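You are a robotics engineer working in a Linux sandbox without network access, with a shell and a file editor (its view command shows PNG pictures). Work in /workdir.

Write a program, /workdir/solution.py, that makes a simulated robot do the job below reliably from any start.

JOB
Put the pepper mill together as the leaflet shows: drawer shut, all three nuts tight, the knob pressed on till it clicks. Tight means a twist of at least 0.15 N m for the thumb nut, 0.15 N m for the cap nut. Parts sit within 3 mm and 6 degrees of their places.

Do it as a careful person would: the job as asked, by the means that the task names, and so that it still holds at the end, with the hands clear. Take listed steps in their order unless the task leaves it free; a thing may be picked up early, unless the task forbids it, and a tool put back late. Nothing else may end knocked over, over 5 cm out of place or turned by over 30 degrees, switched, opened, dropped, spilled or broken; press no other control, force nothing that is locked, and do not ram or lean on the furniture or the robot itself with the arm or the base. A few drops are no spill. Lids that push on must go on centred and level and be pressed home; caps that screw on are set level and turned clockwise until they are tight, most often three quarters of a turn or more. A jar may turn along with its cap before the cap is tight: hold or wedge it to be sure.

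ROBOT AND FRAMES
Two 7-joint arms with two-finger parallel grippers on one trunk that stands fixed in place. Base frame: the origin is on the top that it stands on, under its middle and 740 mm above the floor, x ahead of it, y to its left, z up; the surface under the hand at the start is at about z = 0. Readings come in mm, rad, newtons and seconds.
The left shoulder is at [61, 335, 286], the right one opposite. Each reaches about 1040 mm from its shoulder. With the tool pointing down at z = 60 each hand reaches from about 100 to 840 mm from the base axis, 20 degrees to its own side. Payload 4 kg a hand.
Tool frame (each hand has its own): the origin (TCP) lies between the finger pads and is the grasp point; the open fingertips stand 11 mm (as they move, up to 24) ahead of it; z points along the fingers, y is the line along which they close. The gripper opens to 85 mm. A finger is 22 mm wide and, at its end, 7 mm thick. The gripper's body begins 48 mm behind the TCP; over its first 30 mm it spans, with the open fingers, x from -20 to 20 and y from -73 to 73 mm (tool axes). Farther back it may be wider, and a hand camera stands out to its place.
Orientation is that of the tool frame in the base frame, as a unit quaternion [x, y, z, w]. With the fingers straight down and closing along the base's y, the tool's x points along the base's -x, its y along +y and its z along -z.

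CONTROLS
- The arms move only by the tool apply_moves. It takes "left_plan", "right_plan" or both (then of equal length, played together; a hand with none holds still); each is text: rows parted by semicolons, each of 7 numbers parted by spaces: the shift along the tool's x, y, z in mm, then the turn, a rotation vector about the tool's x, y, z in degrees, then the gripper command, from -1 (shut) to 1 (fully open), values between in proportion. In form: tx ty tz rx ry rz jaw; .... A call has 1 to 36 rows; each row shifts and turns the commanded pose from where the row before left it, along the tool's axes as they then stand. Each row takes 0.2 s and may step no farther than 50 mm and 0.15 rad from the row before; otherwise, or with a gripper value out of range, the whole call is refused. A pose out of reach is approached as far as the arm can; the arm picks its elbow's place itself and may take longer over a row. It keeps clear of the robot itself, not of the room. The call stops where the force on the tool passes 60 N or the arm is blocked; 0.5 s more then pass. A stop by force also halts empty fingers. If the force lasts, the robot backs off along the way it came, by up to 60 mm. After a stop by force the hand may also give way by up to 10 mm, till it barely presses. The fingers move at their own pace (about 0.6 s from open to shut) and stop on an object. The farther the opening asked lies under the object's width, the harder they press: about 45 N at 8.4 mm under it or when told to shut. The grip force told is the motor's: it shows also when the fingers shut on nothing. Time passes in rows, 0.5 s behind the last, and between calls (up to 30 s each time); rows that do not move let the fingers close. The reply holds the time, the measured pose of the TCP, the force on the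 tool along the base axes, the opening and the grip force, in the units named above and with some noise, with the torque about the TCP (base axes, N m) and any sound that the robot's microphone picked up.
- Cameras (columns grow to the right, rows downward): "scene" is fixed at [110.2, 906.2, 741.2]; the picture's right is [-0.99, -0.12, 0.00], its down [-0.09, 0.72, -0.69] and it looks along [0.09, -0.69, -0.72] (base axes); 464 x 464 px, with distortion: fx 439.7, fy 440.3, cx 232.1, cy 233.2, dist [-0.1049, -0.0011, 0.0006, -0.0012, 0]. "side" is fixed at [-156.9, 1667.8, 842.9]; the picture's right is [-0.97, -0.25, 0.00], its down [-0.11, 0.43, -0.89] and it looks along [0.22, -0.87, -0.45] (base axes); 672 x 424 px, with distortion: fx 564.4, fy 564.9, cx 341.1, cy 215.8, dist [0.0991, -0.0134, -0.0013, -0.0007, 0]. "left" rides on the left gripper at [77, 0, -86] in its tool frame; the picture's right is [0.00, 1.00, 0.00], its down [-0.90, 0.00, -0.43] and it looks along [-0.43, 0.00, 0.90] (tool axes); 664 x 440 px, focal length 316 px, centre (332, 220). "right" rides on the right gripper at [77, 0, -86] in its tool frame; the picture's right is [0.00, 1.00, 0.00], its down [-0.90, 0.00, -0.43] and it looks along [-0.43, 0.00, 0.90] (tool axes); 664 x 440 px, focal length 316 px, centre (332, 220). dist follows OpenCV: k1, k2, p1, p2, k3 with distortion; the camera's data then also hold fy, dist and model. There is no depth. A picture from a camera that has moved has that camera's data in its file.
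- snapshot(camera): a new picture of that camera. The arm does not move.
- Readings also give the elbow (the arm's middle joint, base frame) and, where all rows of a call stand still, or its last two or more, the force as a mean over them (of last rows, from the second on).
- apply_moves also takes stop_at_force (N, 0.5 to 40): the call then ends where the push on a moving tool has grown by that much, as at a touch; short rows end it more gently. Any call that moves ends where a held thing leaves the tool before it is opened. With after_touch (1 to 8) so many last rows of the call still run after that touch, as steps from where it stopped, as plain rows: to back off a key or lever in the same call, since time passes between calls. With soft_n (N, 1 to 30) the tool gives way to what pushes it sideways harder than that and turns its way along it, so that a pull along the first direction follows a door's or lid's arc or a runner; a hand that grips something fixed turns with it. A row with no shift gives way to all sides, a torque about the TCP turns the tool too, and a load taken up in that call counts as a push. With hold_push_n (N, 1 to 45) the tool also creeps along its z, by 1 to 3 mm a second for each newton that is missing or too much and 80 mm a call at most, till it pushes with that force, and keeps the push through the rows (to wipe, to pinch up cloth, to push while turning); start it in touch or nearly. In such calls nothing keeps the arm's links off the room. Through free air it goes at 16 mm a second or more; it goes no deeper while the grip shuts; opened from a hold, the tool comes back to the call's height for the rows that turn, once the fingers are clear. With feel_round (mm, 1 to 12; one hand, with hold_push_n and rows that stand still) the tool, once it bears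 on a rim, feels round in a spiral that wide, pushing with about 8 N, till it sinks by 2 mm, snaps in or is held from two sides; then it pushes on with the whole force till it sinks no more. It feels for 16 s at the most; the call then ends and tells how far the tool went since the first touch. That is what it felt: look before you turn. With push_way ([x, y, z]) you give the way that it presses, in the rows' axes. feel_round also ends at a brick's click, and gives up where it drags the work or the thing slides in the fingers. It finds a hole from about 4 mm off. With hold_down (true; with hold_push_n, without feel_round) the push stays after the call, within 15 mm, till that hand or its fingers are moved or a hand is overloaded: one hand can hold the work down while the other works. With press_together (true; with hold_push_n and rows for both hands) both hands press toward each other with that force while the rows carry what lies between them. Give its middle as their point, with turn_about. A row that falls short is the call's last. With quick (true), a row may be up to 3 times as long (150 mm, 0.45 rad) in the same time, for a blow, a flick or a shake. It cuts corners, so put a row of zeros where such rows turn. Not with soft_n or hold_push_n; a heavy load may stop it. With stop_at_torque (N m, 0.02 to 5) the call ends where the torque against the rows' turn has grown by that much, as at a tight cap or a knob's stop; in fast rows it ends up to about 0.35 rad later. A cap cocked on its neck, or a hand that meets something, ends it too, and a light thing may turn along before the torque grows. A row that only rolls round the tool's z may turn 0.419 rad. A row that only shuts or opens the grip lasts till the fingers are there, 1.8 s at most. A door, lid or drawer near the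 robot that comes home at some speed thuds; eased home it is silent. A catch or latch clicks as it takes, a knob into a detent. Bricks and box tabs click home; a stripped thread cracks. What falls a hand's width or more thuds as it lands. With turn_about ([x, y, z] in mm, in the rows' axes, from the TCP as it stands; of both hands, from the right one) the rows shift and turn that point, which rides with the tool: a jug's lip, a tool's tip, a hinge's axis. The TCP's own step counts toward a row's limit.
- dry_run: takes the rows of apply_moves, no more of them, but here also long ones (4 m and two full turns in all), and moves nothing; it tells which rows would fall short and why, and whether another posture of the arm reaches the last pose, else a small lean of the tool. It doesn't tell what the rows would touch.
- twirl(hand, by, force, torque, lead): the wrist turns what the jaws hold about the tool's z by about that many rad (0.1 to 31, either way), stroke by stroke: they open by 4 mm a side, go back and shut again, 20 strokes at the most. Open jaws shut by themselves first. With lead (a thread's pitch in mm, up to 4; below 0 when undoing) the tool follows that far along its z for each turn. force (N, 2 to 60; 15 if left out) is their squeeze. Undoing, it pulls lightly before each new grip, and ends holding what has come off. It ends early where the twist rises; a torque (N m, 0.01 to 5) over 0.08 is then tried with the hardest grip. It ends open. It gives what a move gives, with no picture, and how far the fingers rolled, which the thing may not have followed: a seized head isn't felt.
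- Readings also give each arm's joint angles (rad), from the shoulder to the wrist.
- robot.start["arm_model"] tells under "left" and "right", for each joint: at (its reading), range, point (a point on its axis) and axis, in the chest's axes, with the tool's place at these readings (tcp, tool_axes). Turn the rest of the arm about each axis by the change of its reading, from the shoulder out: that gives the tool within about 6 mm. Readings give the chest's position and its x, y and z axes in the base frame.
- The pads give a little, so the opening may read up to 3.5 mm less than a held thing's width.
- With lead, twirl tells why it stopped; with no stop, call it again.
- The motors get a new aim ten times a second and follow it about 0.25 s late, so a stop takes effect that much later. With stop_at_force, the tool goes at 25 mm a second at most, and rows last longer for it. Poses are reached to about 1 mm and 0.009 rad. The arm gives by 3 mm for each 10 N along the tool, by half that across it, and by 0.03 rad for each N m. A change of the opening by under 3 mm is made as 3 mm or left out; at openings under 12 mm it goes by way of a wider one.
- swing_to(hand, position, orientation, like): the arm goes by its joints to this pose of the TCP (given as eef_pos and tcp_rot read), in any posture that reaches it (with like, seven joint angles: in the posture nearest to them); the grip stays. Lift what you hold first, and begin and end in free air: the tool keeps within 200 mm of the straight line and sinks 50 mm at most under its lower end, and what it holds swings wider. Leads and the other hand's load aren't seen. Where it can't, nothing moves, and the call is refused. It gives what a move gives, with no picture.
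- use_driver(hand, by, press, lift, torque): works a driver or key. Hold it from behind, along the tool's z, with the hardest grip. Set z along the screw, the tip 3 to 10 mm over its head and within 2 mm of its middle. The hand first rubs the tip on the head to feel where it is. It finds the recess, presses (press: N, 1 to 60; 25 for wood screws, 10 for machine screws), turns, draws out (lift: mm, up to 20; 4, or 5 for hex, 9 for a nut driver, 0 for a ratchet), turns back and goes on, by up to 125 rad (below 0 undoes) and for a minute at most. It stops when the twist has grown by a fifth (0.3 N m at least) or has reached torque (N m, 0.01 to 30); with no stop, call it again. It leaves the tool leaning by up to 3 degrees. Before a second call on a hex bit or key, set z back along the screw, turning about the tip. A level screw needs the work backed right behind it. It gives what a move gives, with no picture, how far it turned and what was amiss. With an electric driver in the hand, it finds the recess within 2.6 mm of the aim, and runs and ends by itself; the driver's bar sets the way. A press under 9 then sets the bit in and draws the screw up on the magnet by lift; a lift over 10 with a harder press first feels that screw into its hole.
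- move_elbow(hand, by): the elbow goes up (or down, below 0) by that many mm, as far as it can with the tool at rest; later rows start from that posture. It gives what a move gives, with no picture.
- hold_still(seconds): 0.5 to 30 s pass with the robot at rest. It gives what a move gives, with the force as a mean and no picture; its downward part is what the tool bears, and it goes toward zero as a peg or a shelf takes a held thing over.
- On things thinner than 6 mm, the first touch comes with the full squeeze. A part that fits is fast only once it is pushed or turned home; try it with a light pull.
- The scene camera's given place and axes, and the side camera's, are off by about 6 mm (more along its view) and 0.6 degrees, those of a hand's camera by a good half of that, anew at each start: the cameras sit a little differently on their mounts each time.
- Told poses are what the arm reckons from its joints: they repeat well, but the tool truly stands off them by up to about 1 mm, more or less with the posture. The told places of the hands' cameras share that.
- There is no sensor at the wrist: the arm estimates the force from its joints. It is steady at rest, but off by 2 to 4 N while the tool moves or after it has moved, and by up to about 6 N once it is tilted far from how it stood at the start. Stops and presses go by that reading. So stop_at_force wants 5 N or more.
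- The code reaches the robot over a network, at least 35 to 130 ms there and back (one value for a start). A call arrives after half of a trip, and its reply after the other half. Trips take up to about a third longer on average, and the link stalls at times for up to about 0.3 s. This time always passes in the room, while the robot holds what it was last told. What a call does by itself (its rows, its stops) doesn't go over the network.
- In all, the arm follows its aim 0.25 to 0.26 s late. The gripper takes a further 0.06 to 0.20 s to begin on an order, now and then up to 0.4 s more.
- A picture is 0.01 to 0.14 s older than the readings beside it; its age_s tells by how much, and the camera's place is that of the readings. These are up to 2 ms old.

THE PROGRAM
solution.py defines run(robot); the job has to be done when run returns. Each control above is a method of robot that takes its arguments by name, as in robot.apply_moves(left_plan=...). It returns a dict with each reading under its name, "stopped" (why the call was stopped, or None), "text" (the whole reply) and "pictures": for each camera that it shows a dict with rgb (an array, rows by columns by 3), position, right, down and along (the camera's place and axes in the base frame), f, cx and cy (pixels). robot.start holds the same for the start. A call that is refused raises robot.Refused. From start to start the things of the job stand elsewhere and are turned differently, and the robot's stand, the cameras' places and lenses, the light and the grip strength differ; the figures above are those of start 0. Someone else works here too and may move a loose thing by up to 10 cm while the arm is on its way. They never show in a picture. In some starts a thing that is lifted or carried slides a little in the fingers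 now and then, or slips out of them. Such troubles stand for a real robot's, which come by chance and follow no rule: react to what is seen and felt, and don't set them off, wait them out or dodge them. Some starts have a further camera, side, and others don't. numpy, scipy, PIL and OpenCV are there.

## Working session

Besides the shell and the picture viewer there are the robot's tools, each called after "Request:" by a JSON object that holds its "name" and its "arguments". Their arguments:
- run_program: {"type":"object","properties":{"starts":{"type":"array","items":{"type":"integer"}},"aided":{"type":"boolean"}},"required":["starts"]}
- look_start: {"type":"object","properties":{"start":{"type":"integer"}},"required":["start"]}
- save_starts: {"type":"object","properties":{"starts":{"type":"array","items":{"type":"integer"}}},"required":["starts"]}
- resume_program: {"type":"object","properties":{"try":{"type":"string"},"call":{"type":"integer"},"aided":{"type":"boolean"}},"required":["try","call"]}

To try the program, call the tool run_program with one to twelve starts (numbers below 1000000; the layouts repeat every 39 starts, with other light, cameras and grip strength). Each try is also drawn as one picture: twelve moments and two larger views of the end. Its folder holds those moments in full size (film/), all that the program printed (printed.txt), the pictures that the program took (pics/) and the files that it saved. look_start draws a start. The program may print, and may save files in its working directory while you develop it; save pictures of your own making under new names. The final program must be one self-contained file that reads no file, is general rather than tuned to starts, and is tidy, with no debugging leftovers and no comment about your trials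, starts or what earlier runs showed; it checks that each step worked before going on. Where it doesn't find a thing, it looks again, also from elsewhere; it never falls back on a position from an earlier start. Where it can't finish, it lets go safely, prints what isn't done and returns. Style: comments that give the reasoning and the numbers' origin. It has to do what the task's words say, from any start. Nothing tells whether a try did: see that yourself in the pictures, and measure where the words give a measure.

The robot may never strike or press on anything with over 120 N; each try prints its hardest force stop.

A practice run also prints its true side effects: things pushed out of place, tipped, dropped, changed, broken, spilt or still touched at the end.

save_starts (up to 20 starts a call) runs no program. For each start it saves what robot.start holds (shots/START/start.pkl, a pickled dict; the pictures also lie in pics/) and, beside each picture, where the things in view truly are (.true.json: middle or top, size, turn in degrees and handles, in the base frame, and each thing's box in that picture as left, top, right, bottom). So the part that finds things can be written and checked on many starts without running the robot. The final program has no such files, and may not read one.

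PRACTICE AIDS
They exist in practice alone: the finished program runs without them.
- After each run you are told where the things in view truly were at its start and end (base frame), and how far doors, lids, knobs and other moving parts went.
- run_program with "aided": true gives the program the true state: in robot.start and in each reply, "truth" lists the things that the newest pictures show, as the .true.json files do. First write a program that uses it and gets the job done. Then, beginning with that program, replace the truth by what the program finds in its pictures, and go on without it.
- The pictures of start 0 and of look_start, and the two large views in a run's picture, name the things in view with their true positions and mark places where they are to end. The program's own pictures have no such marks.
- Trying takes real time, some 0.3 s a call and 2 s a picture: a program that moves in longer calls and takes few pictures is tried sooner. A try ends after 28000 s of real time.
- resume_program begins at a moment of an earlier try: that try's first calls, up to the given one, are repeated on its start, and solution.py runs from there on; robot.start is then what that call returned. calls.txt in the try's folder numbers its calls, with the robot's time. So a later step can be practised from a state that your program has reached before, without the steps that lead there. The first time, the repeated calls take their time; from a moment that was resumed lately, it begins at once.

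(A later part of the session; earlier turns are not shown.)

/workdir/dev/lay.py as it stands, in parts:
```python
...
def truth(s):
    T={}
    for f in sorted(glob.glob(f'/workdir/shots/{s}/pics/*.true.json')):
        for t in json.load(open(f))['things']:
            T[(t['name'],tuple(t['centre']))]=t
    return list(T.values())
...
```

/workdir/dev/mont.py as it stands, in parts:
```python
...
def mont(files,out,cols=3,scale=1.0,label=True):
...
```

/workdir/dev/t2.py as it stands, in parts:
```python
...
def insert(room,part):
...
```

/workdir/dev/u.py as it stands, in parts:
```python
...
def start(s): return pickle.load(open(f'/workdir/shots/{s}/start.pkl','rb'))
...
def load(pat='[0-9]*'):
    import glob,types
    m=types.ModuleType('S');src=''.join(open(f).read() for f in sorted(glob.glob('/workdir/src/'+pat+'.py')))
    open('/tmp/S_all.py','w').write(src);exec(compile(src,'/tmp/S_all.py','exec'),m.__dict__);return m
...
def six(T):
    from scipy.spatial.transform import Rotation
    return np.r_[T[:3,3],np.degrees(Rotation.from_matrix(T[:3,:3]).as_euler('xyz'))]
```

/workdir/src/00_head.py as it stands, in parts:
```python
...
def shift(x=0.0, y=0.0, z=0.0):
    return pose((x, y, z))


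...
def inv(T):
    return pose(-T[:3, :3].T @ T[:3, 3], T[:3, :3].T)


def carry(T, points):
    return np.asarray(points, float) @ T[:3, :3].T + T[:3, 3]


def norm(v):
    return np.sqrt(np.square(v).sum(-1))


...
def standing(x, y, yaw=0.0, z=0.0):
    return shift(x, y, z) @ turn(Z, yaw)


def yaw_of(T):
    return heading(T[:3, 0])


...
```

View /workdir/start0/pics/000_scene.png

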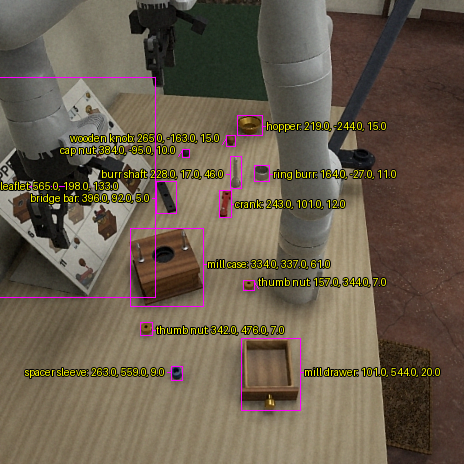

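View /workdir/pics/lay.png

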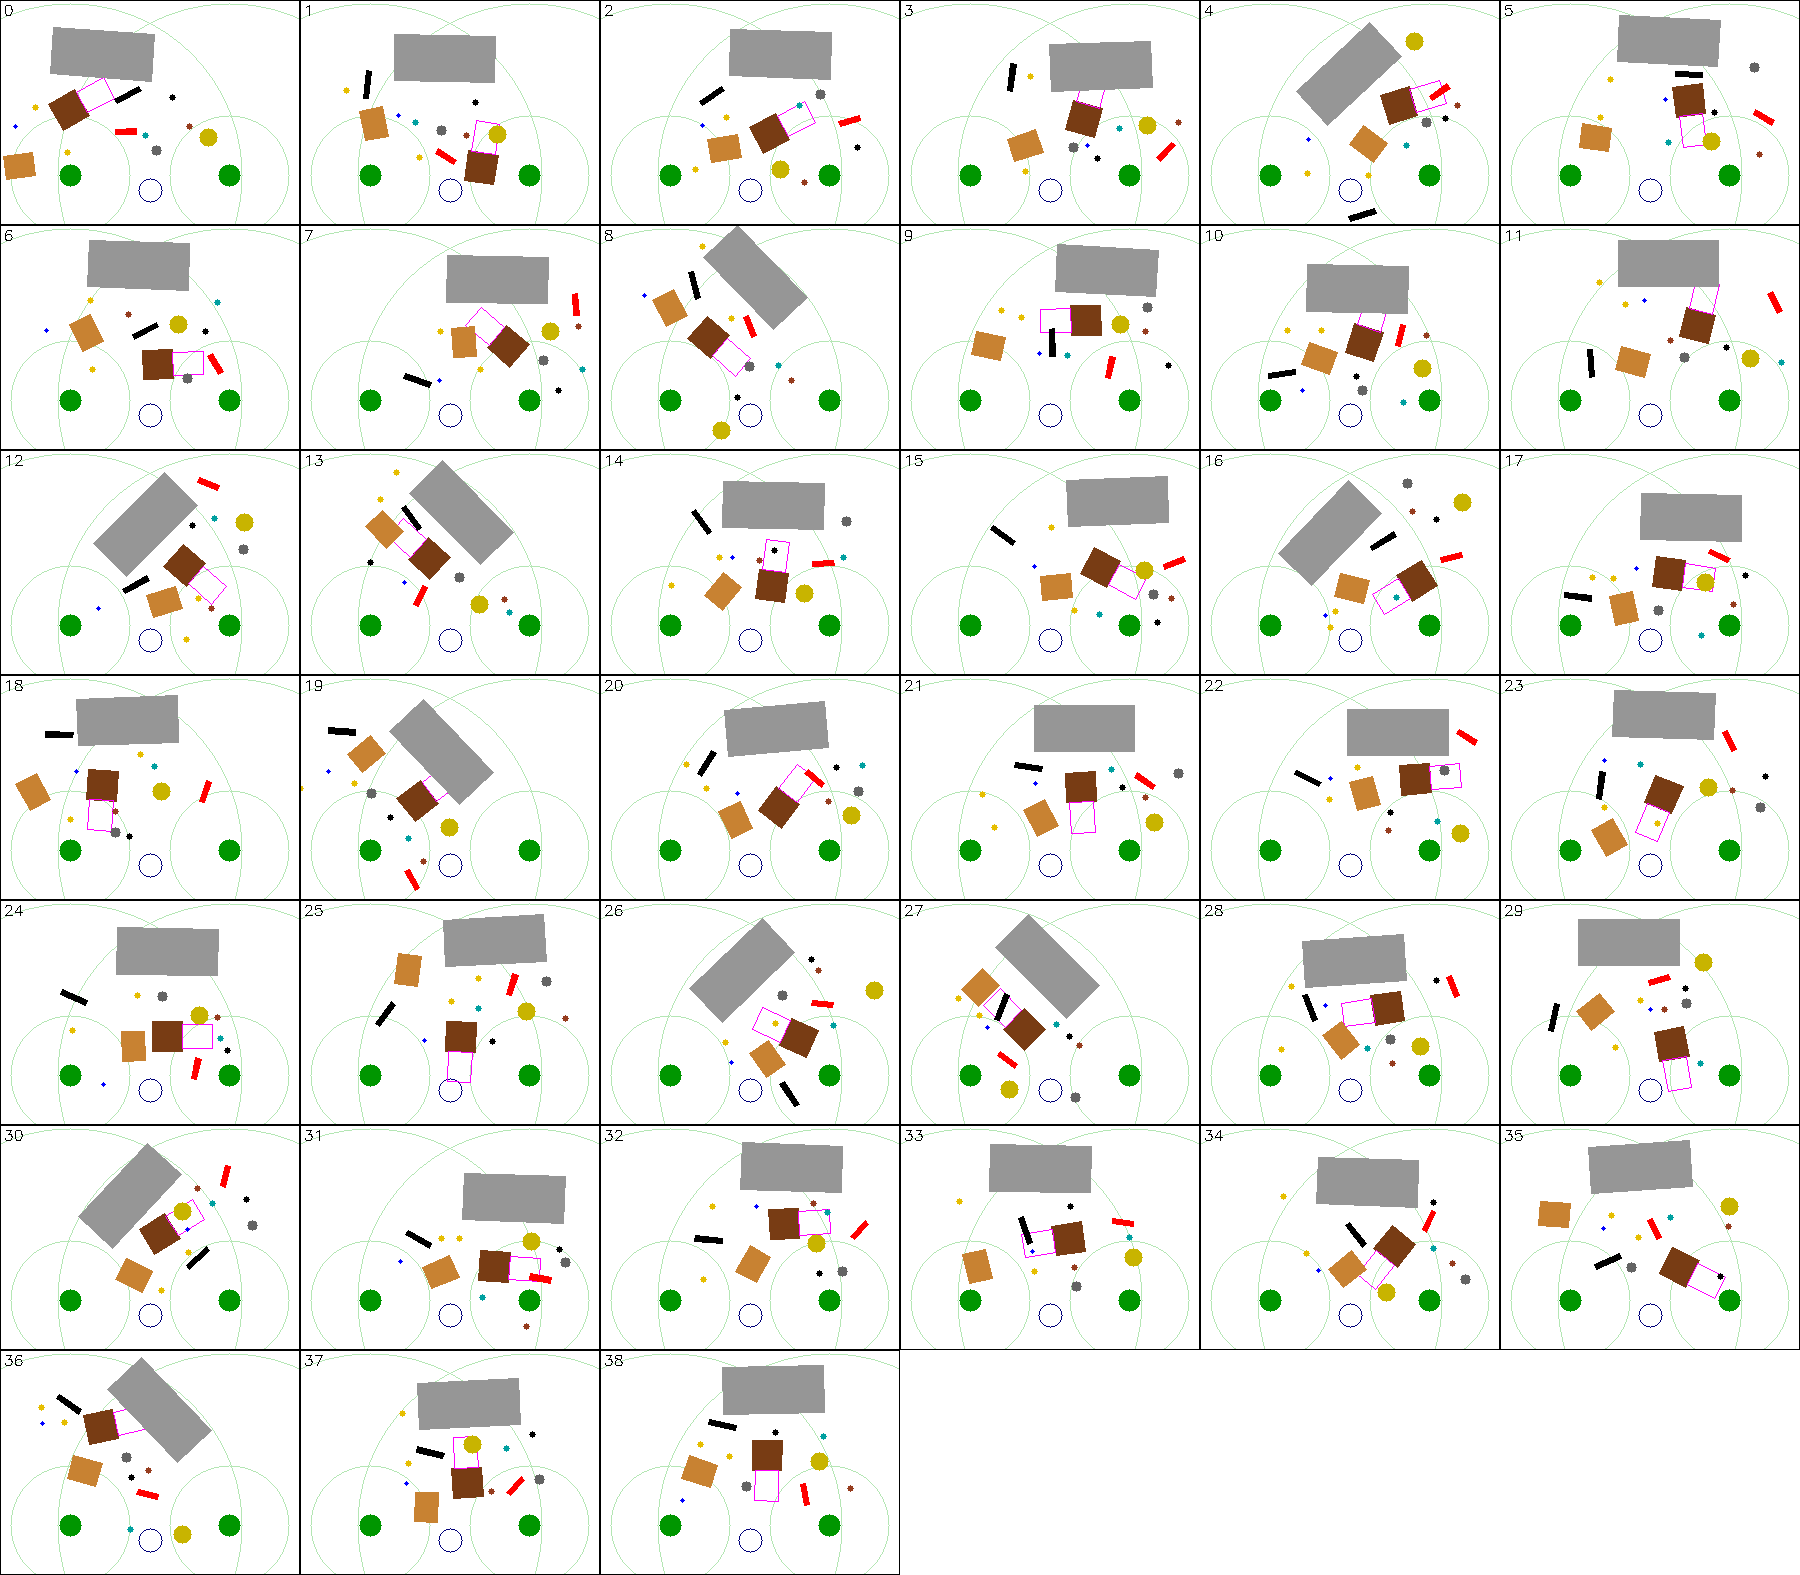

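```bash
cd /workdir && cat dev/t2.py dev/t3.py dev/lay.py dev/mont.py; ls runs runs/006_start25 runs/006_start25/v | head -80
```

```text
def grasp_of(part,yaw): # tool in part frame
    return tool_down(part.grip,yaw)@shift(z=-tip_ahead(part.width))
def calibrate(room,hand):
    case=room.case;c=case.pose[:3,3];out=heading(c-hand.arm.shoulder);V=[]
    order=[(-135,170),(-45,220),(45,170),(135,220)]
    if hand.joints[6]*hand.arm.signs[6]<0: order=order[::-1]
    for a,z in order:
        hand.go(tool_down([c[0],c[1],z],out+a));hand.rows([np.zeros(6)]);V.append(hand.look())
    T,sc=fit_mount(case.shape,case.pose,V,(16,10,6,4,3,2,2));note('calib',hand.name,six(inv(MOUNT)@room.mounts[hand.name]),six(T),np.array(sc))
    for v in V: note('  single',six(fit(case.shape,T,[v],(3,3,3,.5,.5,2),(3,2))[0]))
    room.set_case(T)
def refresh(room,part):
    nm={'case':'mill case','drawer':'mill drawer','shaft':'burr shaft','bridge':'bridge bar','spacer':'spacer sleeve','knob':'wooden knob'}.get(part.name,part.name.rstrip(' 12'))
    c=[t for t in LOG[0].truth if t['name']==nm]
    if part.pose is None: t=c[part.name.endswith('2')]
    else: t=min(c,key=lambda t:norm(np.array(t['centre'])-part.pose[:3,3]))
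    return true_pose(t,part),t
def yaws(part):
    return np.arange(0,360,15) if part.symmetry==0 else [0,90,180,270] if part.name=='shaft' else [0,180]
def pick(room,part,hands=None):
    for attempt in range(3):
        best=[]
        for hand in hands or room.hands:
            G=np.array([part.pose@grasp_of(part,y) for y in yaws(part)]);b=gripper_balls(min(85,part.width+18))
            Q,g=hand.rate(G,b,(part,));Q2,g2=hand.rate(G@shift(z=-45),b,(part,))
            best+=[(hand.effort(Q[i])+abs(Q[i,6])+0.02*abs(norm(G[i,:2,3]-hand.arm.shoulder[:2])-420),hand.name,y) for i,y in enumerate(yaws(part)) if min(g[i],g2[i])>0]
        _,hn,y=min(best);hand=room.hands[HANDS.index(hn)];g=grasp_of(part,y)
        hand.fingers(part.width+18);hand.go(part.pose@g@shift(z=-45));v=hand.look()
        T,t=refresh(room,part)
        if norm(T[:3,3]-part.pose[:3,3])<5: break
        note('MOVED',part.name);part.pose=T
    if part.name!='shaft':
        T,sc=fit(part.shape,part.pose,[v],(5,5,.01,.01,.01,5 if part.symmetry else .01));note('pre',part.name,six(T),sc,'true',six(part.pose));part.pose=T
    hand.line(part.pose@g,15,1);hand.settle(part.pose@g,.4);hand.fingers(0)
    hand.load,hand.held,hand.gripped=part,inv(hand.tool)@part.pose,hand.opening
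    note('held0',six(hand.held))
    hand.line(shift(z=25)@hand.tool,15)
    return hand
def sight(room,hand):
    v=hand.look();part=hand.load
    others=[(p.shape,p.pose) for p in room.parts.values() if p.fitted]+[(part.shape,v.tool@hand.held)]
    T,sc=fit(room.case.shape,room.case.pose,[v],(5,5,.3,.05,.05,3),others=others);note('case',six(inv(room.case.pose)@T),sc);room.set_case(T)
    T,sc=fit(part.shape,v.tool@hand.held,[v],(2,2,.2,.3,.3,.3),(5,3,2));note('held',six(inv(v.tool)@T),sc)
    T2,sc2=fit(part.shape,T,[v],(2,2,2,3,3,.3),(3,2));note('held free',six(inv(v.tool)@T2),sc2)
    if sc>.6 and part.name not in('shaft','cap nut'): hand.held=inv(v.tool)@T
def report(room,hand,part):
    hand.look();T,t=refresh(room,part);C,_=refresh(room,room.case);note('RESULT',part.name,six(inv(C)@T),t['tilt'],t['foot_top_z'],'case',six(C))
def insert(room,part):
    hand=pick(room,part);case=room.case
    if part.symmetry==0: hand.held=hand.held@turn(Z,heading(inv(hand.held)[:3,0]))
    opts=[0] if part.name=='crank' else [0,180]
    if part.name=='shaft': a=-90*round(heading(inv(hand.held)[:3,0])/90);opts=[a,a+180]
    f=lambda a,z:case.pose@part.goal@turn(Z,a)@shift(z=z)@inv(hand.held)
    Q,g=hand.rate([f(a,part.entry+8) for a in opts],hand.carried())
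    a=opts[int(np.argmin(np.abs(Q[:,6])+100*(g<-100)))]
    hand.go(f(a,max(part.entry+8,128-part.goal[2,3]) if part.name=='ring burr' else 155-part.goal[2,3] if part.name=='hopper' else part.entry+10))
    if part.name in('ring burr','hopper'): hand.line(f(a,part.entry+8),20)
    hand.rows([np.zeros(6)]);sight(room,hand)
    hand.settle(f(a,part.entry+3))
    def depth(): return (inv(case.pose@part.goal)@hand.tool@hand.held)[:3,3]
    hand.line(f(a,-2),2,stop_at_force=6);note('depth',depth())
    nut='nut' in part.name
    if depth()[2]>2.5 and not nut and part.name!='knob':
        hand.rows([np.zeros(6)]*4,hold_push_n=8,feel_round=2.5);note('depth',depth())
        hand.line(shift(z=-depth()[2]-2)@hand.tool,2,stop_at_force=6);note('depth',depth())
    if part.name=='knob':
        hand.rows([np.zeros(6)]*15,hold_push_n=26);note('depth',depth())
    if nut:
        hand.look()
        hand.rows([np.zeros(6)]*4,hold_push_n=6);note('depth',depth())
        hand.load=None
        for i in range(3):
            r=hand.call('twirl',hand=hand.name,by=12.5 if i==0 else 31,force=20,torque=0.2,lead=1.25);note('depth',depth())
            part.pose=hand.tool@hand.held;report(room,hand,part)
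            if 'tight' in r['text'] or 'rose' in r['text']: break
        hand.asked=1
    part.pose=hand.tool@hand.held;hand.load=None;part.fitted=True
    hand.fingers(part.width+10);hand.line(shift(z=max(35,175-hand.tool[2,3]))@hand.tool,20,1);report(room,hand,part)
def main(L):
    room=L.room=Room(L)
    for p in room.parts.values(): p.pose=refresh(room,p)[0]
    t=[t for t in L.truth if t['name']=='leaflet'][0];room.leaflet=standing(*t['centre'][:2],t['yaw']+90)@shift(-96.5)
    for h in room.hands: calibrate(room,h)
    for n in list(room.parts)[2:10]: note('=====',n);insert(room,room.parts[n])
def main(L):
    room=L.room=Room(L)
    nm={'case':'mill case','drawer':'mill drawer','shaft':'burr shaft','bridge':'bridge bar','spacer':'spacer sleeve','knob':'wooden knob'}
    for p in room.parts.values(): p.pose=true_pose([t for t in L.truth if t['name']==nm.get(p.name,p.name.rstrip(' 12'))][p.name.endswith('2')],p)
    t=[t for t in L.truth if t['name']=='leaflet'][0];room.leaflet=standing(*t['centre'][:2],t['yaw']+90)@shift(-96.5)
    rec=[]
    k=int(abs(room.case.pose[1,3]))%3
    hand=room.hands[1]
    P=[(222,-45),(400,100),(380,-335)][k]
    aim=[tool_down((*P,190),heading(np.array(P)-hand.arm.shoulder[:2]))]
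    hand.go(aim[0])
    def keep(tag,r): rec.append((tag,r['time_s'],aim[0].copy(),hand.tool,hand.reading('ft_force'),hand.reading('wrist_torque'),hand.joints,hand.reading('elbow')))
    keep('swing',room.readings)
    def mv(tag,steps,**o):
        steps=[np.r_[s,np.zeros(6-len(s))] for s in steps]
        r=hand.rows(steps,**o)
        for s in steps: aim[0]=aim[0]@nudge(s)
        keep(tag+('!' if r['stopped'] else ''),r)
    for i in range(4): keep('still',hand.call('hold_still',seconds=0.5))
    for i in range(3): mv('zero',[[0,0,0]])
    for i in range(10): mv('dn1',[[0,0,1]])
    for i in range(3): mv('zero5',[[0,0,0]]*5)
    for i in range(10): mv('up1',[[0,0,-1]])
    for i in range(3): mv('dn10f',[[0,0,2]]*5,stop_at_force=6)
    for i in range(3): keep('still',hand.call('hold_still',seconds=0.5))
    mv('up30',[[0,0,-15]]*2)
    for i in range(8): mv('dn2f',[[0,0,.5]]*4,stop_at_force=6)
    for i in range(3): mv('dn5',[[0,0,5]])
    mv('up31',[[0,0,-15.5]]*2)
    for i in range(8): mv('+x',[[.25,0,0]])
    for i in range(8): mv('-x',[[-.25,0,0]])
    for i in range(8): mv('+y',[[0,.25,0]])
    for i in range(8): mv('-y',[[0,-.25,0]])
    for i in range(6): mv('r+',[[0,0,0,0,0,.41]])
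    mv('R-',[[0,0,0,0,0,-.41]]*12);mv('zero',[[0,0,0]])
    mv('R+',[[0,0,0,0,0,.41]]*12);mv('zero',[[0,0,0]])
    mv('R-',[[0,0,0,0,0,-.41]]*14);mv('zero',[[0,0,0]])
    mv('R+',[[0,0,0,0,0,.41]]*16,stop_at_torque=0.3);mv('zero',[[0,0,0]])
    mv('R-',[[0,0,0,0,0,-.41]]*8);mv('zero',[[0,0,0]])
    for i in range(8): mv('r+s',[[0,0,0,0,0,.03]]*3)
    pickle.dump(rec,open('rec.pkl','wb'))
import json,glob,pickle,numpy as np,sys
from PIL import Image
def truth(s):
    T={}
    for f in sorted(glob.glob(f'/workdir/shots/{s}/pics/*.true.json')):
        for t in json.load(open(f))['things']:
            T[(t['name'],tuple(t['centre']))]=t
    return list(T.values())
if __name__=='__main__':
  for s in range(40):
    d=pickle.load(open(f'shots/{s}/start.pkl','rb'))
    print(s,'L',d['left_eef_pos'],'R',d['right_eef_pos'],'scene',d['pictures']['scene']['position'],d['pictures']['scene']['rgb'].shape,d['pictures']['left']['rgb'].shape,round(d['pictures']['left']['f']),list(d['pictures']),d['chest position'])
    print('   ',' | '.join(f"{t['name']} {[int(x) for x in t['centre']]} {[int(x) for x in t['size']]} y{int(t['yaw'])}"+(f" t{t['tilt']}" if t['tilt'] else '') for t in sorted(truth(s),key=lambda t:t['name'])))
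import sys
from PIL import Image, ImageDraw
def mont(files,out,cols=3,scale=1.0,label=True):
    ims=[Image.open(f).convert('RGB') if isinstance(f,str) else Image.fromarray(f) for f in files]
    ims=[i.resize((int(i.width*scale),int(i.height*scale)),Image.LANCZOS) for i in ims]
    w=max(i.width for i in ims);h=max(i.height for i in ims)
    M=Image.new('RGB',(w*cols,h*((len(ims)+cols-1)//cols)))
    for k,i in enumerate(ims):
        if label: ImageDraw.Draw(i).text((2,2),'/'.join(files[k].split('/')[-3:]) if isinstance(files[k],str) else str(k),fill=(255,255,0))
        M.paste(i,(k%cols*w,k//cols*h))
    M.save(out)
if __name__=='__main__':
    mont(sys.argv[4:],sys.argv[1],int(sys.argv[2]),float(sys.argv[3]))
runs:
003_start0
004_start23
004_start29
005_start23
005_start29
005_start38
005_start6
006_start14
006_start18
006_start25
007_start14
007_start18
007_start25

runs/006_start25:
calls.txt
film
film.png
log.txt
pics
printed.txt
solution.py
v

runs/006_start25/v:
0004.pkl
0008.pkl
0012.pkl
0016.pkl
0022.pkl
0026.pkl
0030.pkl
0034.pkl
0038.pkl
0048.pkl
0057.pkl
0060.pkl
0070.pkl
0077.pkl
0080.pkl
0088.pkl
0097.pkl
0104.pkl
0111.pkl
0120.pkl
0126.pkl
0136.pkl
0141.pkl
0144.pkl
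0146.pkl
0148.pkl
0151.pkl
0156.pkl
0163.pkl
0166.pkl
0169.pkl
0171.pkl
0173.pkl
0176.pkl
0181.pkl
0191.pkl
0198.pkl
0202.pkl
0211.pkl
0217.pkl
```

```bash
cd /workdir && cat > /tmp/v1.py <<'E'
import sys;sys.path.insert(0,'/workdir/dev')
from u import *
import pickle
ims=[pickle.load(open(f'/workdir/runs/006_start25/v/{n:04d}.pkl','rb'))['rgb'] for n in (4,38,70,111,136,211)]
mont(ims,'/workdir/pics/m.png',3,0.8)
ims=[start(k)['pictures'][h]['rgb'] for k,h in ((0,'left'),(4,'left'),(4,'right'),(8,'left'),(12,'right'),(19,'left'),(26,'right'),(27,'left'),(31,'right'))]
mont(ims,'/workdir/pics/m2.png',3,0.7)
E
python /tmp/v1.py
```

```text
(no output)
```

View /workdir/pics/m.png

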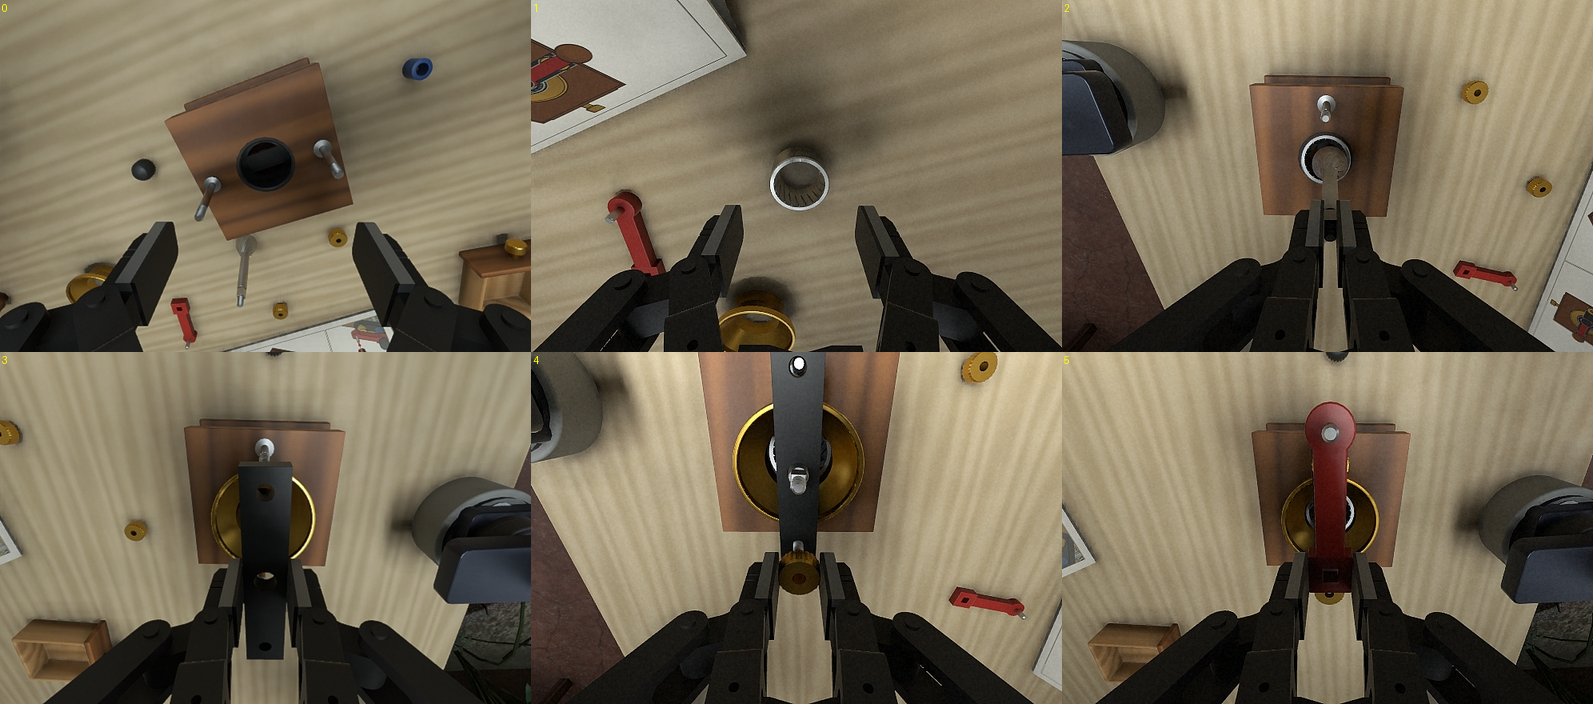

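View /workdir/pics/m2.png

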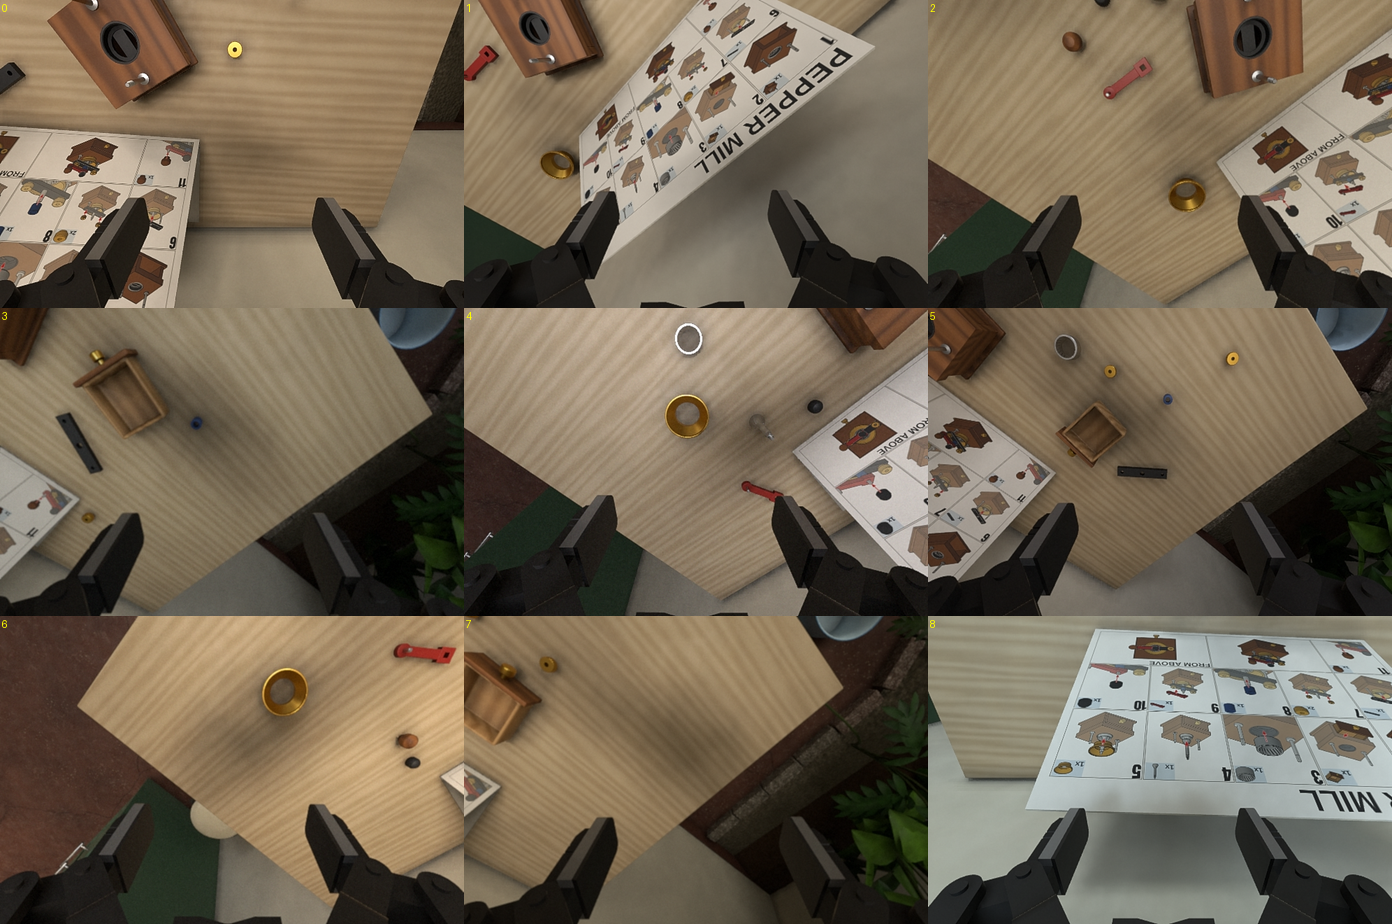

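```bash
cd /workdir && cat > /tmp/v2.py <<'E'
import sys;sys.path.insert(0,'/workdir/dev')
from u import *
S=load()
A=[];B=[]
for k in range(39):
    T=truth(k);t=[t for t in T if t['name']=='leaflet'][0];L=S.standing(*t['centre'][:2],t['yaw']+90)@S.shift(-96.5)
    P=np.array([t['centre'] for t in T if t['name']!='leaflet']);p=S.carry(S.inv(L),P)
    c=np.array([t['centre'] for t in T if t['name']=='mill case'][0])
    print(k,len(P),np.round(L[:2,3]),round(S.yaw_of(L)),'x',p[:,0].min().round(),p[:,0].max().round(),'y',p[:,1].min().round(),p[:,1].max().round(),'base',S.inv(L)[:2,3].round(),'far from case',S.norm(P-c).max().round(), 'from mid',S.norm(P[:,:2]-(300,0)).max().round())
print(T[0],[t for t in T if t['name']=='leaflet'])
E
python /tmp/v2.py
```

```text
0 12 [469. 205.] -4 x -391.0 -64.0 y -465.0 339.0 base [-453. -237.] far from case 594.0 from mid 579.0
1 12 [451.  23.] -1 x -355.0 -18.0 y -224.0 409.0 base [-450.  -31.] far from case 650.0 from mid 447.0
2 12 [ 470. -124.] -2 x -435.0 -65.0 y -333.0 337.0 base [-474.  107.] far from case 374.0 from mid 464.0
3 12 [ 420. -215.] 2 x -329.0 65.0 y -314.0 373.0 base [-412.  230.] far from case 396.0 from mid 534.0
4 12 [412. -61.] 43 x -371.0 11.0 y -292.0 407.0 base [-260.  326.] far from case 485.0 from mid 449.0
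5 12 [525. -73.] -3 x -358.0 6.0 y -411.0 283.0 base [-528.   45.] far from case 423.0 from mid 486.0
6 12 [528.  50.] -2 x -369.0 -48.0 y -334.0 373.0 base [-525.  -69.] far from case 488.0 from mid 433.0
7 12 [ 467. -195.] -1 x -360.0 -1.0 y -363.0 326.0 base [-470.  187.] far from case 409.0 from mid 565.0
8 12 [507.  46.] -46 x -447.0 26.0 y -416.0 268.0 base [-319. -397.] far from case 394.0 from mid 483.0
9 12 [ 505. -231.] -3 x -304.0 -48.0 y -276.0 474.0 base [-516.  204.] far from case 420.0 from mid 501.0
10 12 [429. -29.] -1 x -374.0 -77.0 y -290.0 308.0 base [-429.   22.] far from case 372.0 from mid 334.0
11 12 [534. -77.] 0 x -320.0 20.0 y -470.0 324.0 base [-534.   77.] far from case 474.0 from mid 553.0
12 12 [414. -49.] 45 x -362.0 29.0 y -303.0 386.0 base [-258.  327.] far from case 405.0 from mid 436.0
13 12 [462.  20.] -45 x -319.0 25.0 y -435.0 310.0 base [-312. -341.] far from case 403.0 from mid 457.0
14 12 [464. -97.] -1 x -266.0 35.0 y -305.0 421.0 base [-465.   89.] far from case 422.0 from mid 447.0
15 12 [ 481. -285.] 2 x -412.0 -4.0 y -226.0 483.0 base [-470.  302.] far from case 431.0 from mid 522.0
16 12 [378.  13.] 46 x -338.0 11.0 y -475.0 282.0 base [-272.  263.] far from case 413.0 from mid 543.0
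17 12 [ 414. -169.] -1 x -393.0 -61.0 y -231.0 465.0 base [-416.  162.] far from case 395.0 from mid 399.0
18 12 [505.  90.] 2 x -387.0 48.0 y -314.0 403.0 base [-507.  -72.] far from case 433.0 from mid 486.0
19 12 [404. 105.] -46 x -431.0 -98.0 y -299.0 349.0 base [-205. -364.] far from case 495.0 from mid 623.0
20 12 [ 470. -119.] 5 x -287.0 -19.0 y -342.0 389.0 base [-458.  160.] far from case 429.0 from mid 481.0
21 12 [ 472. -144.] 0 x -316.0 -64.0 y -390.0 425.0 base [-472.  144.] far from case 415.0 from mid 540.0
22 12 [ 456. -200.] 0 x -324.0 76.0 y -286.0 376.0 base [-456.  200.] far from case 452.0 from mid 539.0
23 12 [529. -56.] -2 x -422.0 -2.0 y -433.0 254.0 base [-530.   37.] far from case 436.0 from mid 488.0
24 12 [480. -70.] -1 x -461.0 -87.0 y -258.0 388.0 base [-481.   62.] far from case 427.0 from mid 351.0
25 12 [ 526. -191.] 3 x -323.0 -6.0 y -279.0 470.0 base [-515.  218.] far from case 446.0 from mid 482.0
26 12 [429. -35.] 44 x -411.0 -70.0 y -339.0 298.0 base [-284.  323.] far from case 375.0 from mid 531.0
27 12 [446.  79.] -45 x -376.0 -41.0 y -470.0 168.0 base [-259. -371.] far from case 361.0 from mid 390.0
28 12 [443. -26.] 4 x -344.0 8.0 y -400.0 331.0 base [-440.   57.] far from case 480.0 from mid 447.0
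29 12 [518.  86.] 0 x -406.0 12.0 y -309.0 315.0 base [-518.  -86.] far from case 508.0 from mid 401.0
30 12 [431.  12.] 47 x -361.0 -88.0 y -331.0 231.0 base [-303.  307.] far from case 394.0 from mid 439.0
31 12 [ 390. -263.] -2 x -435.0 -79.0 y -224.0 464.0 base [-398.  249.] far from case 397.0 from mid 488.0
32 12 [ 518. -171.] -2 x -381.0 -51.0 y -292.0 351.0 base [-523.  152.] far from case 411.0 from mid 460.0
33 12 [513.  42.] -1 x -391.0 -47.0 y -393.0 335.0 base [-512.  -51.] far from case 483.0 from mid 414.0
34 12 [457. -71.] -2 x -360.0 26.0 y -420.0 349.0 base [-459.   55.] far from case 512.0 from mid 503.0
35 12 [520.  32.] 4 x -381.0 -75.0 y -360.0 372.0 base [-521.    4.] far from case 566.0 from mid 415.0
36 12 [475.  29.] -46 x -336.0 -112.0 y -438.0 349.0 base [-309. -362.] far from case 562.0 from mid 518.0
37 12 [470. -84.] 3 x -324.0 72.0 y -275.0 278.0 base [-465.  109.] far from case 398.0 from mid 374.0
38 12 [ 529. -100.] 1 x -356.0 -45.0 y -312.0 389.0 base [-527.  109.] far from case 404.0 from mid 426.0
{'name': 'mill case', 'centre': [352.0, -72.0, 61.0], 'size': [124.0, 124.0, 121.0], 'yaw': -91.0, 'tilt': 0, 'foot_top_z': [0.0, 121.0], 'box': [291, 200, 373, 285]} [{'name': 'leaflet', 'centre': [625.0, -98.0, 133.0], 'size': [420.0, 193.0, 265.0], 'yaw': -89.0, 'tilt': 0, 'foot_top_z': [0.0, 265.0], 'box': [377, 106, 588, 311]}]
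```

```bash
cd /workdir && grep -h -B2 "twirl" runs/006_start{25,14,18}/log.txt | grep -v "^--" | grep -v "snap" | cut -c1-330 | head -48
```

```text
142 253s apply r {'hold_push_n': 6}[214.4, -101.2, 144.3] yaw85.5 tilt0.2 F[0.9, 2.1, 5.1] Tz0.00 w22.0 q3=-0.02 q7=0.52 
   # depth [-1.33, -0.01, 7.71]
143 304s twirl r {'by': 12.5, 'force': 20, 'torque': 0.2, 'lead': 1.25}[214.1, -103.2, 141.9] yaw-90.4 tilt0.4 F[1.0, 0.0, -0.2] Tz-0.01 w32.8 q3=0.51 q7=-2.35 !! fingers rolled: 12.497 | strokes: 5
   # RESULT thumb nut 1 [46.17, -0.78, 114.0, 0.0, 0.0, 4.0] 0 [114.0, 128.0] case [218.0, -56.0, 0.0, 0.0, 0.0, -94.0]
145 370s twirl r {'by': 31, 'force': 20, 'torque': 0.2, 'lead': 1.25}[214.3, -102.9, 140.3] yaw-160.3 tilt0.6 F[1.7, -1.5, -0.2] Tz-0.01 w33.8 q3=1.33 q7=-3.06 !! fingers rolled: 13.788 | strokes: 5
   # RESULT thumb nut 1 [46.1, 0.22, 112.0, 0.0, 0.0, -61.0] 0 [112.0, 126.0] case [217.0, -57.0, 0.0, 0.0, 0.0, -94.0]
147 443s twirl r {'by': 31, 'force': 20, 'torque': 0.2, 'lead': 1.25}[213.4, -102.8, 138.1] yaw-94.3 tilt0.9 F[-0.2, -0.4, -0.5] Tz0.06 w33.5 q3=0.43 q7=-2.45 !! fingers rolled: 11.956 | strokes: 6
167 468s apply r {'hold_push_n': 6}[220.6, -11.9, 144.3] yaw85.5 tilt0.4 F[1.1, 1.0, 6.3] Tz0.14 w21.6 q3=-0.01 q7=0.40 
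   # depth [-2.32, 0.17, 7.97]
168 517s twirl r {'by': 12.5, 'force': 20, 'torque': 0.2, 'lead': 1.25}[220.6, -12.2, 142.3] yaw-90.6 tilt0.5 F[1.4, -0.1, -0.4] Tz-0.09 w32.8 q3=0.48 q7=-2.41 !! fingers rolled: 12.497 | strokes: 5
   # RESULT thumb nut 2 [-46.17, -0.02, 114.0, 0.0, 0.0, -25.0] 0 [114.0, 128.0] case [217.0, -57.0, 0.0, 0.0, 0.0, -95.0]
170 577s twirl r {'by': 31, 'force': 20, 'torque': 0.2, 'lead': 1.25}[221.1, -11.4, 141.2] yaw-140.7 tilt0.2 F[3.7, -0.5, -1.4] Tz-0.11 w32.8 q3=0.87 q7=-3.06 !! fingers rolled: 13.439 | strokes: 5
   # RESULT thumb nut 2 [-46.09, -1.02, 112.0, 0.0, 0.0, -76.0] 0 [112.0, 126.0] case [218.0, -57.0, 0.0, 0.0, 0.0, -95.0]
172 644s twirl r {'by': 31, 'force': 20, 'torque': 0.2, 'lead': 1.25}[221.0, -10.8, 140.0] yaw-60.8 tilt0.8 F[2.5, -1.5, -0.7] Tz0.06 w32.8 q3=0.40 q7=-1.95 !! fingers rolled: 11.694 | strokes: 6 | stopped: the twist at the wrist rose to the torque asked for
144 263s apply r {'hold_push_n': 6}[229.7, -46.3, 144.8] yaw79.5 tilt0.3 F[0.6, 1.2, 5.1] Tz-0.14 w22.0 q3=-0.05 q7=0.33 
   # depth [1.89, 0.42, 7.94]
145 314s twirl r {'by': 12.5, 'force': 20, 'torque': 0.2, 'lead': 1.25}[229.9, -46.1, 142.6] yaw-96.3 tilt0.4 F[-0.2, -1.3, 0.2] Tz-0.26 w34.0 q3=0.54 q7=-2.45 !! fingers rolled: 12.497 | strokes: 5
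   # RESULT thumb nut 1 [45.71, -0.06, 114.0, 0.0, 0.0, 143.0] 0 [114.0, 128.0] case [222.0, -91.0, 0.0, 0.0, 0.0, 80.0]
147 374s twirl r {'by': 31, 'force': 20, 'torque': 0.2, 'lead': 1.25}[229.7, -45.5, 140.3] yaw-146.2 tilt0.6 F[1.6, -1.6, 0.5] Tz-0.18 w34.0 q3=0.94 q7=-3.06 !! fingers rolled: 13.439 | strokes: 5
   # RESULT thumb nut 1 [46.69, 0.11, 112.0, 0.0, 0.0, 99.0] 0 [112.0, 126.0] case [222.0, -91.0, 0.0, 0.0, 0.0, 80.0]
149 446s twirl r {'by': 31, 'force': 20, 'torque': 0.2, 'lead': 1.25}[230.4, -44.9, 137.6] yaw-146.6 tilt0.9 F[0.9, -1.2, 2.6] Tz-0.04 w32.8 q3=0.91 q7=-3.06 !! fingers rolled: 15.708 | strokes: 6
176 484s apply l {'hold_push_n': 6}[214.1, -136.4, 144.6] yaw-100.5 tilt0.5 F[-2.3, -1.6, 5.0] Tz0.16 w22.0 q3=-0.02 q7=0.50 
   # depth [-1.2, 0.55, 7.99]
177 532s twirl l {'by': 12.5, 'force': 20, 'torque': 0.2, 'lead': 1.25}[214.7, -136.1, 143.5] yaw83.4 tilt0.1 F[-0.4, -0.9, -0.1] Tz0.25 w34.0 q3=-1.09 q7=2.92 !! fingers rolled: 12.497 | strokes: 5
   # RESULT thumb nut 2 [-46.69, -0.11, 114.0, 0.0, 0.0, 96.0] 0 [114.0, 128.0] case [223.0, -90.0, 0.0, 0.0, 0.0, 80.0]
179 599s twirl l {'by': 31, 'force': 20, 'torque': 0.2, 'lead': 1.25}[214.7, -136.4, 142.6] yaw139.8 tilt0.5 F[-0.1, -1.8, -0.2] Tz-0.05 w34.0 q3=-0.90 q7=2.05 !! fingers rolled: 8.255 | strokes: 7 | stopped: it turns too hard, or the strokes slip, at about 0.18 N m
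   # RESULT thumb nut 2 [-45.53, -0.92, 113.0, 0.0, 0.0, -83.0] 0 [113.0, 127.0] case [222.0, -91.0, 0.0, 0.0, 0.0, 80.0]
181 624s twirl l {'by': 31, 'force': 20, 'torque': 0.2, 'lead': 1.25}[214.5, -135.6, 142.6] yaw-117.5 tilt0.4 F[0.5, -2.0, -0.2] Tz0.16 w32.8 q3=-0.45 q7=0.54 !! fingers rolled: 1.274 | strokes: 3 | stopped: the twist at the wrist rose to the torque asked for
142 219s apply r {'hold_push_n': 6}[328.3, 150.2, 144.4] yaw86.7 tilt0.3 F[-0.5, 0.3, 5.7] Tz0.04 w21.6 q3=-0.03 q7=0.43 
   # depth [-1.51, 0.72, 7.63]
143 267s twirl r {'by': 12.5, 'force': 20, 'torque': 0.2, 'lead': 1.25}[328.4, 150.0, 142.3] yaw-89.4 tilt0.5 F[-1.2, -0.8, 0.8] Tz0.00 w32.4 q3=0.47 q7=-2.35 !! fingers rolled: 12.497 | strokes: 5
   # RESULT thumb nut 1 [45.1, 0.15, 114.0, 0.0, 0.0, -144.0] 0 [114.0, 128.0] case [331.0, 195.0, 0.0, 0.0, 0.0, -94.0]
145 337s twirl r {'by': 31, 'force': 20, 'torque': 0.2, 'lead': 1.25}[328.5, 149.2, 139.6] yaw-129.8 tilt0.5 F[0.0, -0.9, 0.6] Tz0.10 w32.4 q3=0.59 q7=-2.98 !! fingers rolled: 16.406 | strokes: 6
   # RESULT thumb nut 1 [46.09, -0.59, 111.0, 0.0, 0.0, -5.0] 0 [111.0, 125.0] case [331.0, 195.0, 0.0, 0.0, 0.0, -93.0]
147 402s twirl r {'by': 31, 'force': 20, 'torque': 0.2, 'lead': 1.25}[327.7, 148.7, 137.4] yaw-48.2 tilt1.0 F[0.2, -1.6, 0.1] Tz0.11 w32.4 q3=0.22 q7=-1.76 !! fingers rolled: 11.903 | strokes: 6 | stopped: the twist at the wrist rose to the torque asked for
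171 427s apply r {'hold_push_n': 6}[333.2, 239.4, 147.6] yaw86.8 tilt0.3 F[-0.3, 0.6, 5.4] Tz0.11 w21.6 q3=-0.04 q7=0.38 
   # depth [-0.65, 0.12, 11.43]
172 475s twirl r {'by': 12.5, 'force': 20, 'torque': 0.2, 'lead': 1.25}[334.1, 241.1, 141.4] yaw-89.4 tilt0.5 F[-0.9, -2.0, 1.4] Tz-0.06 w32.4 q3=0.40 q7=-2.50 !! fingers rolled: 12.497 | strokes: 5
   # RESULT thumb nut 2 [-46.1, -0.22, 114.0, 0.0, 0.0, 109.0] 0 [114.0, 128.0] case [331.0, 195.0, 0.0, 0.0, 0.0, -94.0]
174 543s twirl r {'by': 31, 'force': 20, 'torque': 0.2, 'lead': 1.25}[334.1, 241.3, 140.0] yaw7.6 tilt1.1 F[-0.1, -0.3, 0.1] Tz0.02 w32.4 q3=0.01 q7=-0.97 !! fingers rolled: 10.873 | strokes: 6
   # RESULT thumb nut 2 [-45.1, 0.64, 112.0, 0.0, 0.0, 167.0] 0 [112.0, 126.0] case [331.0, 196.0, 0.0, 0.0, 0.0, -93.0]
176 559s twirl r {'by': 31, 'force': 20, 'torque': 0.2, 'lead': 1.25}[334.3, 241.6, 140.1] yaw14.9 tilt1.1 F[-0.5, -1.0, -0.2] Tz-0.01 w32.4 q3=-0.02 q7=-0.86 !! fingers rolled: 0.908 | strokes: 2 | stopped: the twist at the wrist rose to the torque asked for
```

```bash
cd /workdir && cat > /tmp/v3.py <<'E'
import sys;sys.path.insert(0,'/workdir/dev')
from u import *
S=load()
for run in ('007_start25','007_start14'):
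  rec=pickle.load(open(f'/workdir/runs/{run}/rec.pkl','rb'))
  t0=0
  for tag,t,aim,tool,F,M,q,el in rec:
    if tag[0] in 'rR' and tag!='r+s': print(tag,round(t-t0,1),six(S.inv(aim)@tool),M[2],q[[0,2,6]],el)
    t0=t
E
python /tmp/v3.py; sed -n '/^176 /,/^182 /p' runs/006_start14/log.txt | cut -c1-200 | head -5; python -c "
import pickle;print(pickle.load(open('/workdir/shots/0/start.pkl','rb'))['arm_model']['left']['range'])"
```

```text
r+ 0.9 [-0.24  0.32  0.4   0.25 -0.04  0.28] 0.0 [ 1.26  0.25 -0.33] [  90.9 -250.9  698. ]
r+ 1.2 [-0.17 -0.14  0.    0.23  0.03  0.08] -0.04 [ 1.5   0.53 -0.65] [  73.1 -240.1  696.9]
r+ 0.9 [ 0.3  -0.05 -0.1   0.34 -0.03  0.13] -0.05 [ 1.75  0.85 -0.95] [  48.1 -224.2  693.1]
r+ 0.9 [ 0.03 -0.5   0.3   0.22 -0.07  0.36] -0.01 [ 1.96  1.16 -1.19] [  14.  -195.   681.9]
r+ 0.8 [ 0.39  0.13  0.1  -0.05  0.16  0.17] 0.13 [ 2.1   1.46 -1.35] [ -34.  -145.1  652.1]
r+ 1.0 [-0.49 -0.08  0.    0.07  0.09  0.11] -0.12 [ 2.11  1.7  -1.51] [-76.8 -77.9 594. ]
R- 4.3 [-0.24 -0.2   0.2  -0.11 -0.02 -0.11] 0.04 [ 0.1  -1.71  1.4 ] [ 387.1 -308.9  550. ]
R+ 4.2 [-0.9  -0.05  0.    0.16  0.01  0.11] 0.04 [ 2.12  1.7  -1.5 ] [-77. -79. 594.]
R- 4.9 [-0.39 -0.17  0.2  -0.16  0.03 -0.33] 0.23 [ 0.09 -1.64  2.29] [ 369.1 -315.   571.9]
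R+ 5.7 [-0.54 -0.21 -0.2   0.26 -0.    0.36] -0.08 [ 2.11  1.71 -2.33] [-76.9 -76.9 592.9]
R- 3.0 [ 0.2   0.35  0.4  -0.21  0.14 -0.28] 0.07 [ 0.55 -0.6  -0.2 ] [ 151.1 -282.   693.9]
r+ 0.9 [-0.23  0.22  0.    0.25 -0.06  0.13] -0.09 [ 1.07  0.31 -0.26] [ 191.  -104.2  615.9]
r+ 0.8 [-0.57 -0.35  0.3  -0.12  0.11  0.07] -0.09 [ 1.24  0.62 -0.52] [157.  -71.1 603. ]
r+ 0.9 [-0.41 -0.28  0.3  -0.02 -0.11  0.17] -0.22 [ 1.37  0.93 -0.78] [128.1 -35.2 579.1]
r+ 0.9 [ 0.09 -0.49 -0.7   0.26  0.02  0.24] -0.22 [ 1.47  1.22 -1.05] [102.8   2.  541.1]
r+ 0.9 [-0.28 -0.35 -0.5   0.32  0.07  0.1 ] 0.02 [ 1.51  1.45 -1.36] [ 92.  32. 499.]
r+ 1.0 [-0.1  -0.   -0.5   0.24 -0.08  0.05] 0.09 [ 1.52  1.54 -1.73] [ 90.   42.1 480. ]
R- 4.5 [-0.53  0.09 -0.2  -0.13  0.1  -0.27] 0.0 [ 0.39 -1.16  1.89] [ 374.9 -211.9  538. ]
R+ 4.7 [ 0.3  -0.2   0.3   0.24  0.08  0.21] -0.06 [ 1.48  1.28 -1.84] [100.  10. 531.]
R- 5.3 [-0.65  0.27 -0.7  -0.1  -0.06 -0.17] -0.19 [ 0.35 -1.53  2.56] [ 421.1 -210.9  466.9]
R+ 9.7 [ 0.21 -0.08  0.4  -0.    0.    0.17] 0.1 [ 1.52  1.52 -2.56] [ 90.8  41.  483. ]
R- 2.9 [ 0.37  0.47 -0.4   0.1   0.05 -0.31] -0.23 [ 0.47 -0.88 -0.43] [ 334.9 -199.   576. ]
176 484s apply l {'hold_push_n': 6}[214.1, -136.4, 144.6] yaw-100.5 tilt0.5 F[-2.3, -1.6, 5.0] Tz0.16 w22.0 q3=-0.02 q7=0.50 
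   # depth [-1.2, 0.55, 7.99]
177 532s twirl l {'by': 12.5, 'force': 20, 'torque': 0.2, 'lead': 1.25}[214.7, -136.1, 143.5] yaw83.4 tilt0.1 F[-0.4, -0.9, -0.1] Tz0.25 w34.0 q3=-1.09 q7=2.92 !! fingers rolled: 12.497 | strokes: 5
   # depth [-0.66, -0.06, 6.89]
178 snap left
[[-3.05433, 3.05433], [-2.19911, 2.19911], [-3.05433, 3.05433], [0.03491, 2.53073], [-3.05433, 3.05433], [-2.04204, 2.04204], [-3.05433, 3.05433]]
```

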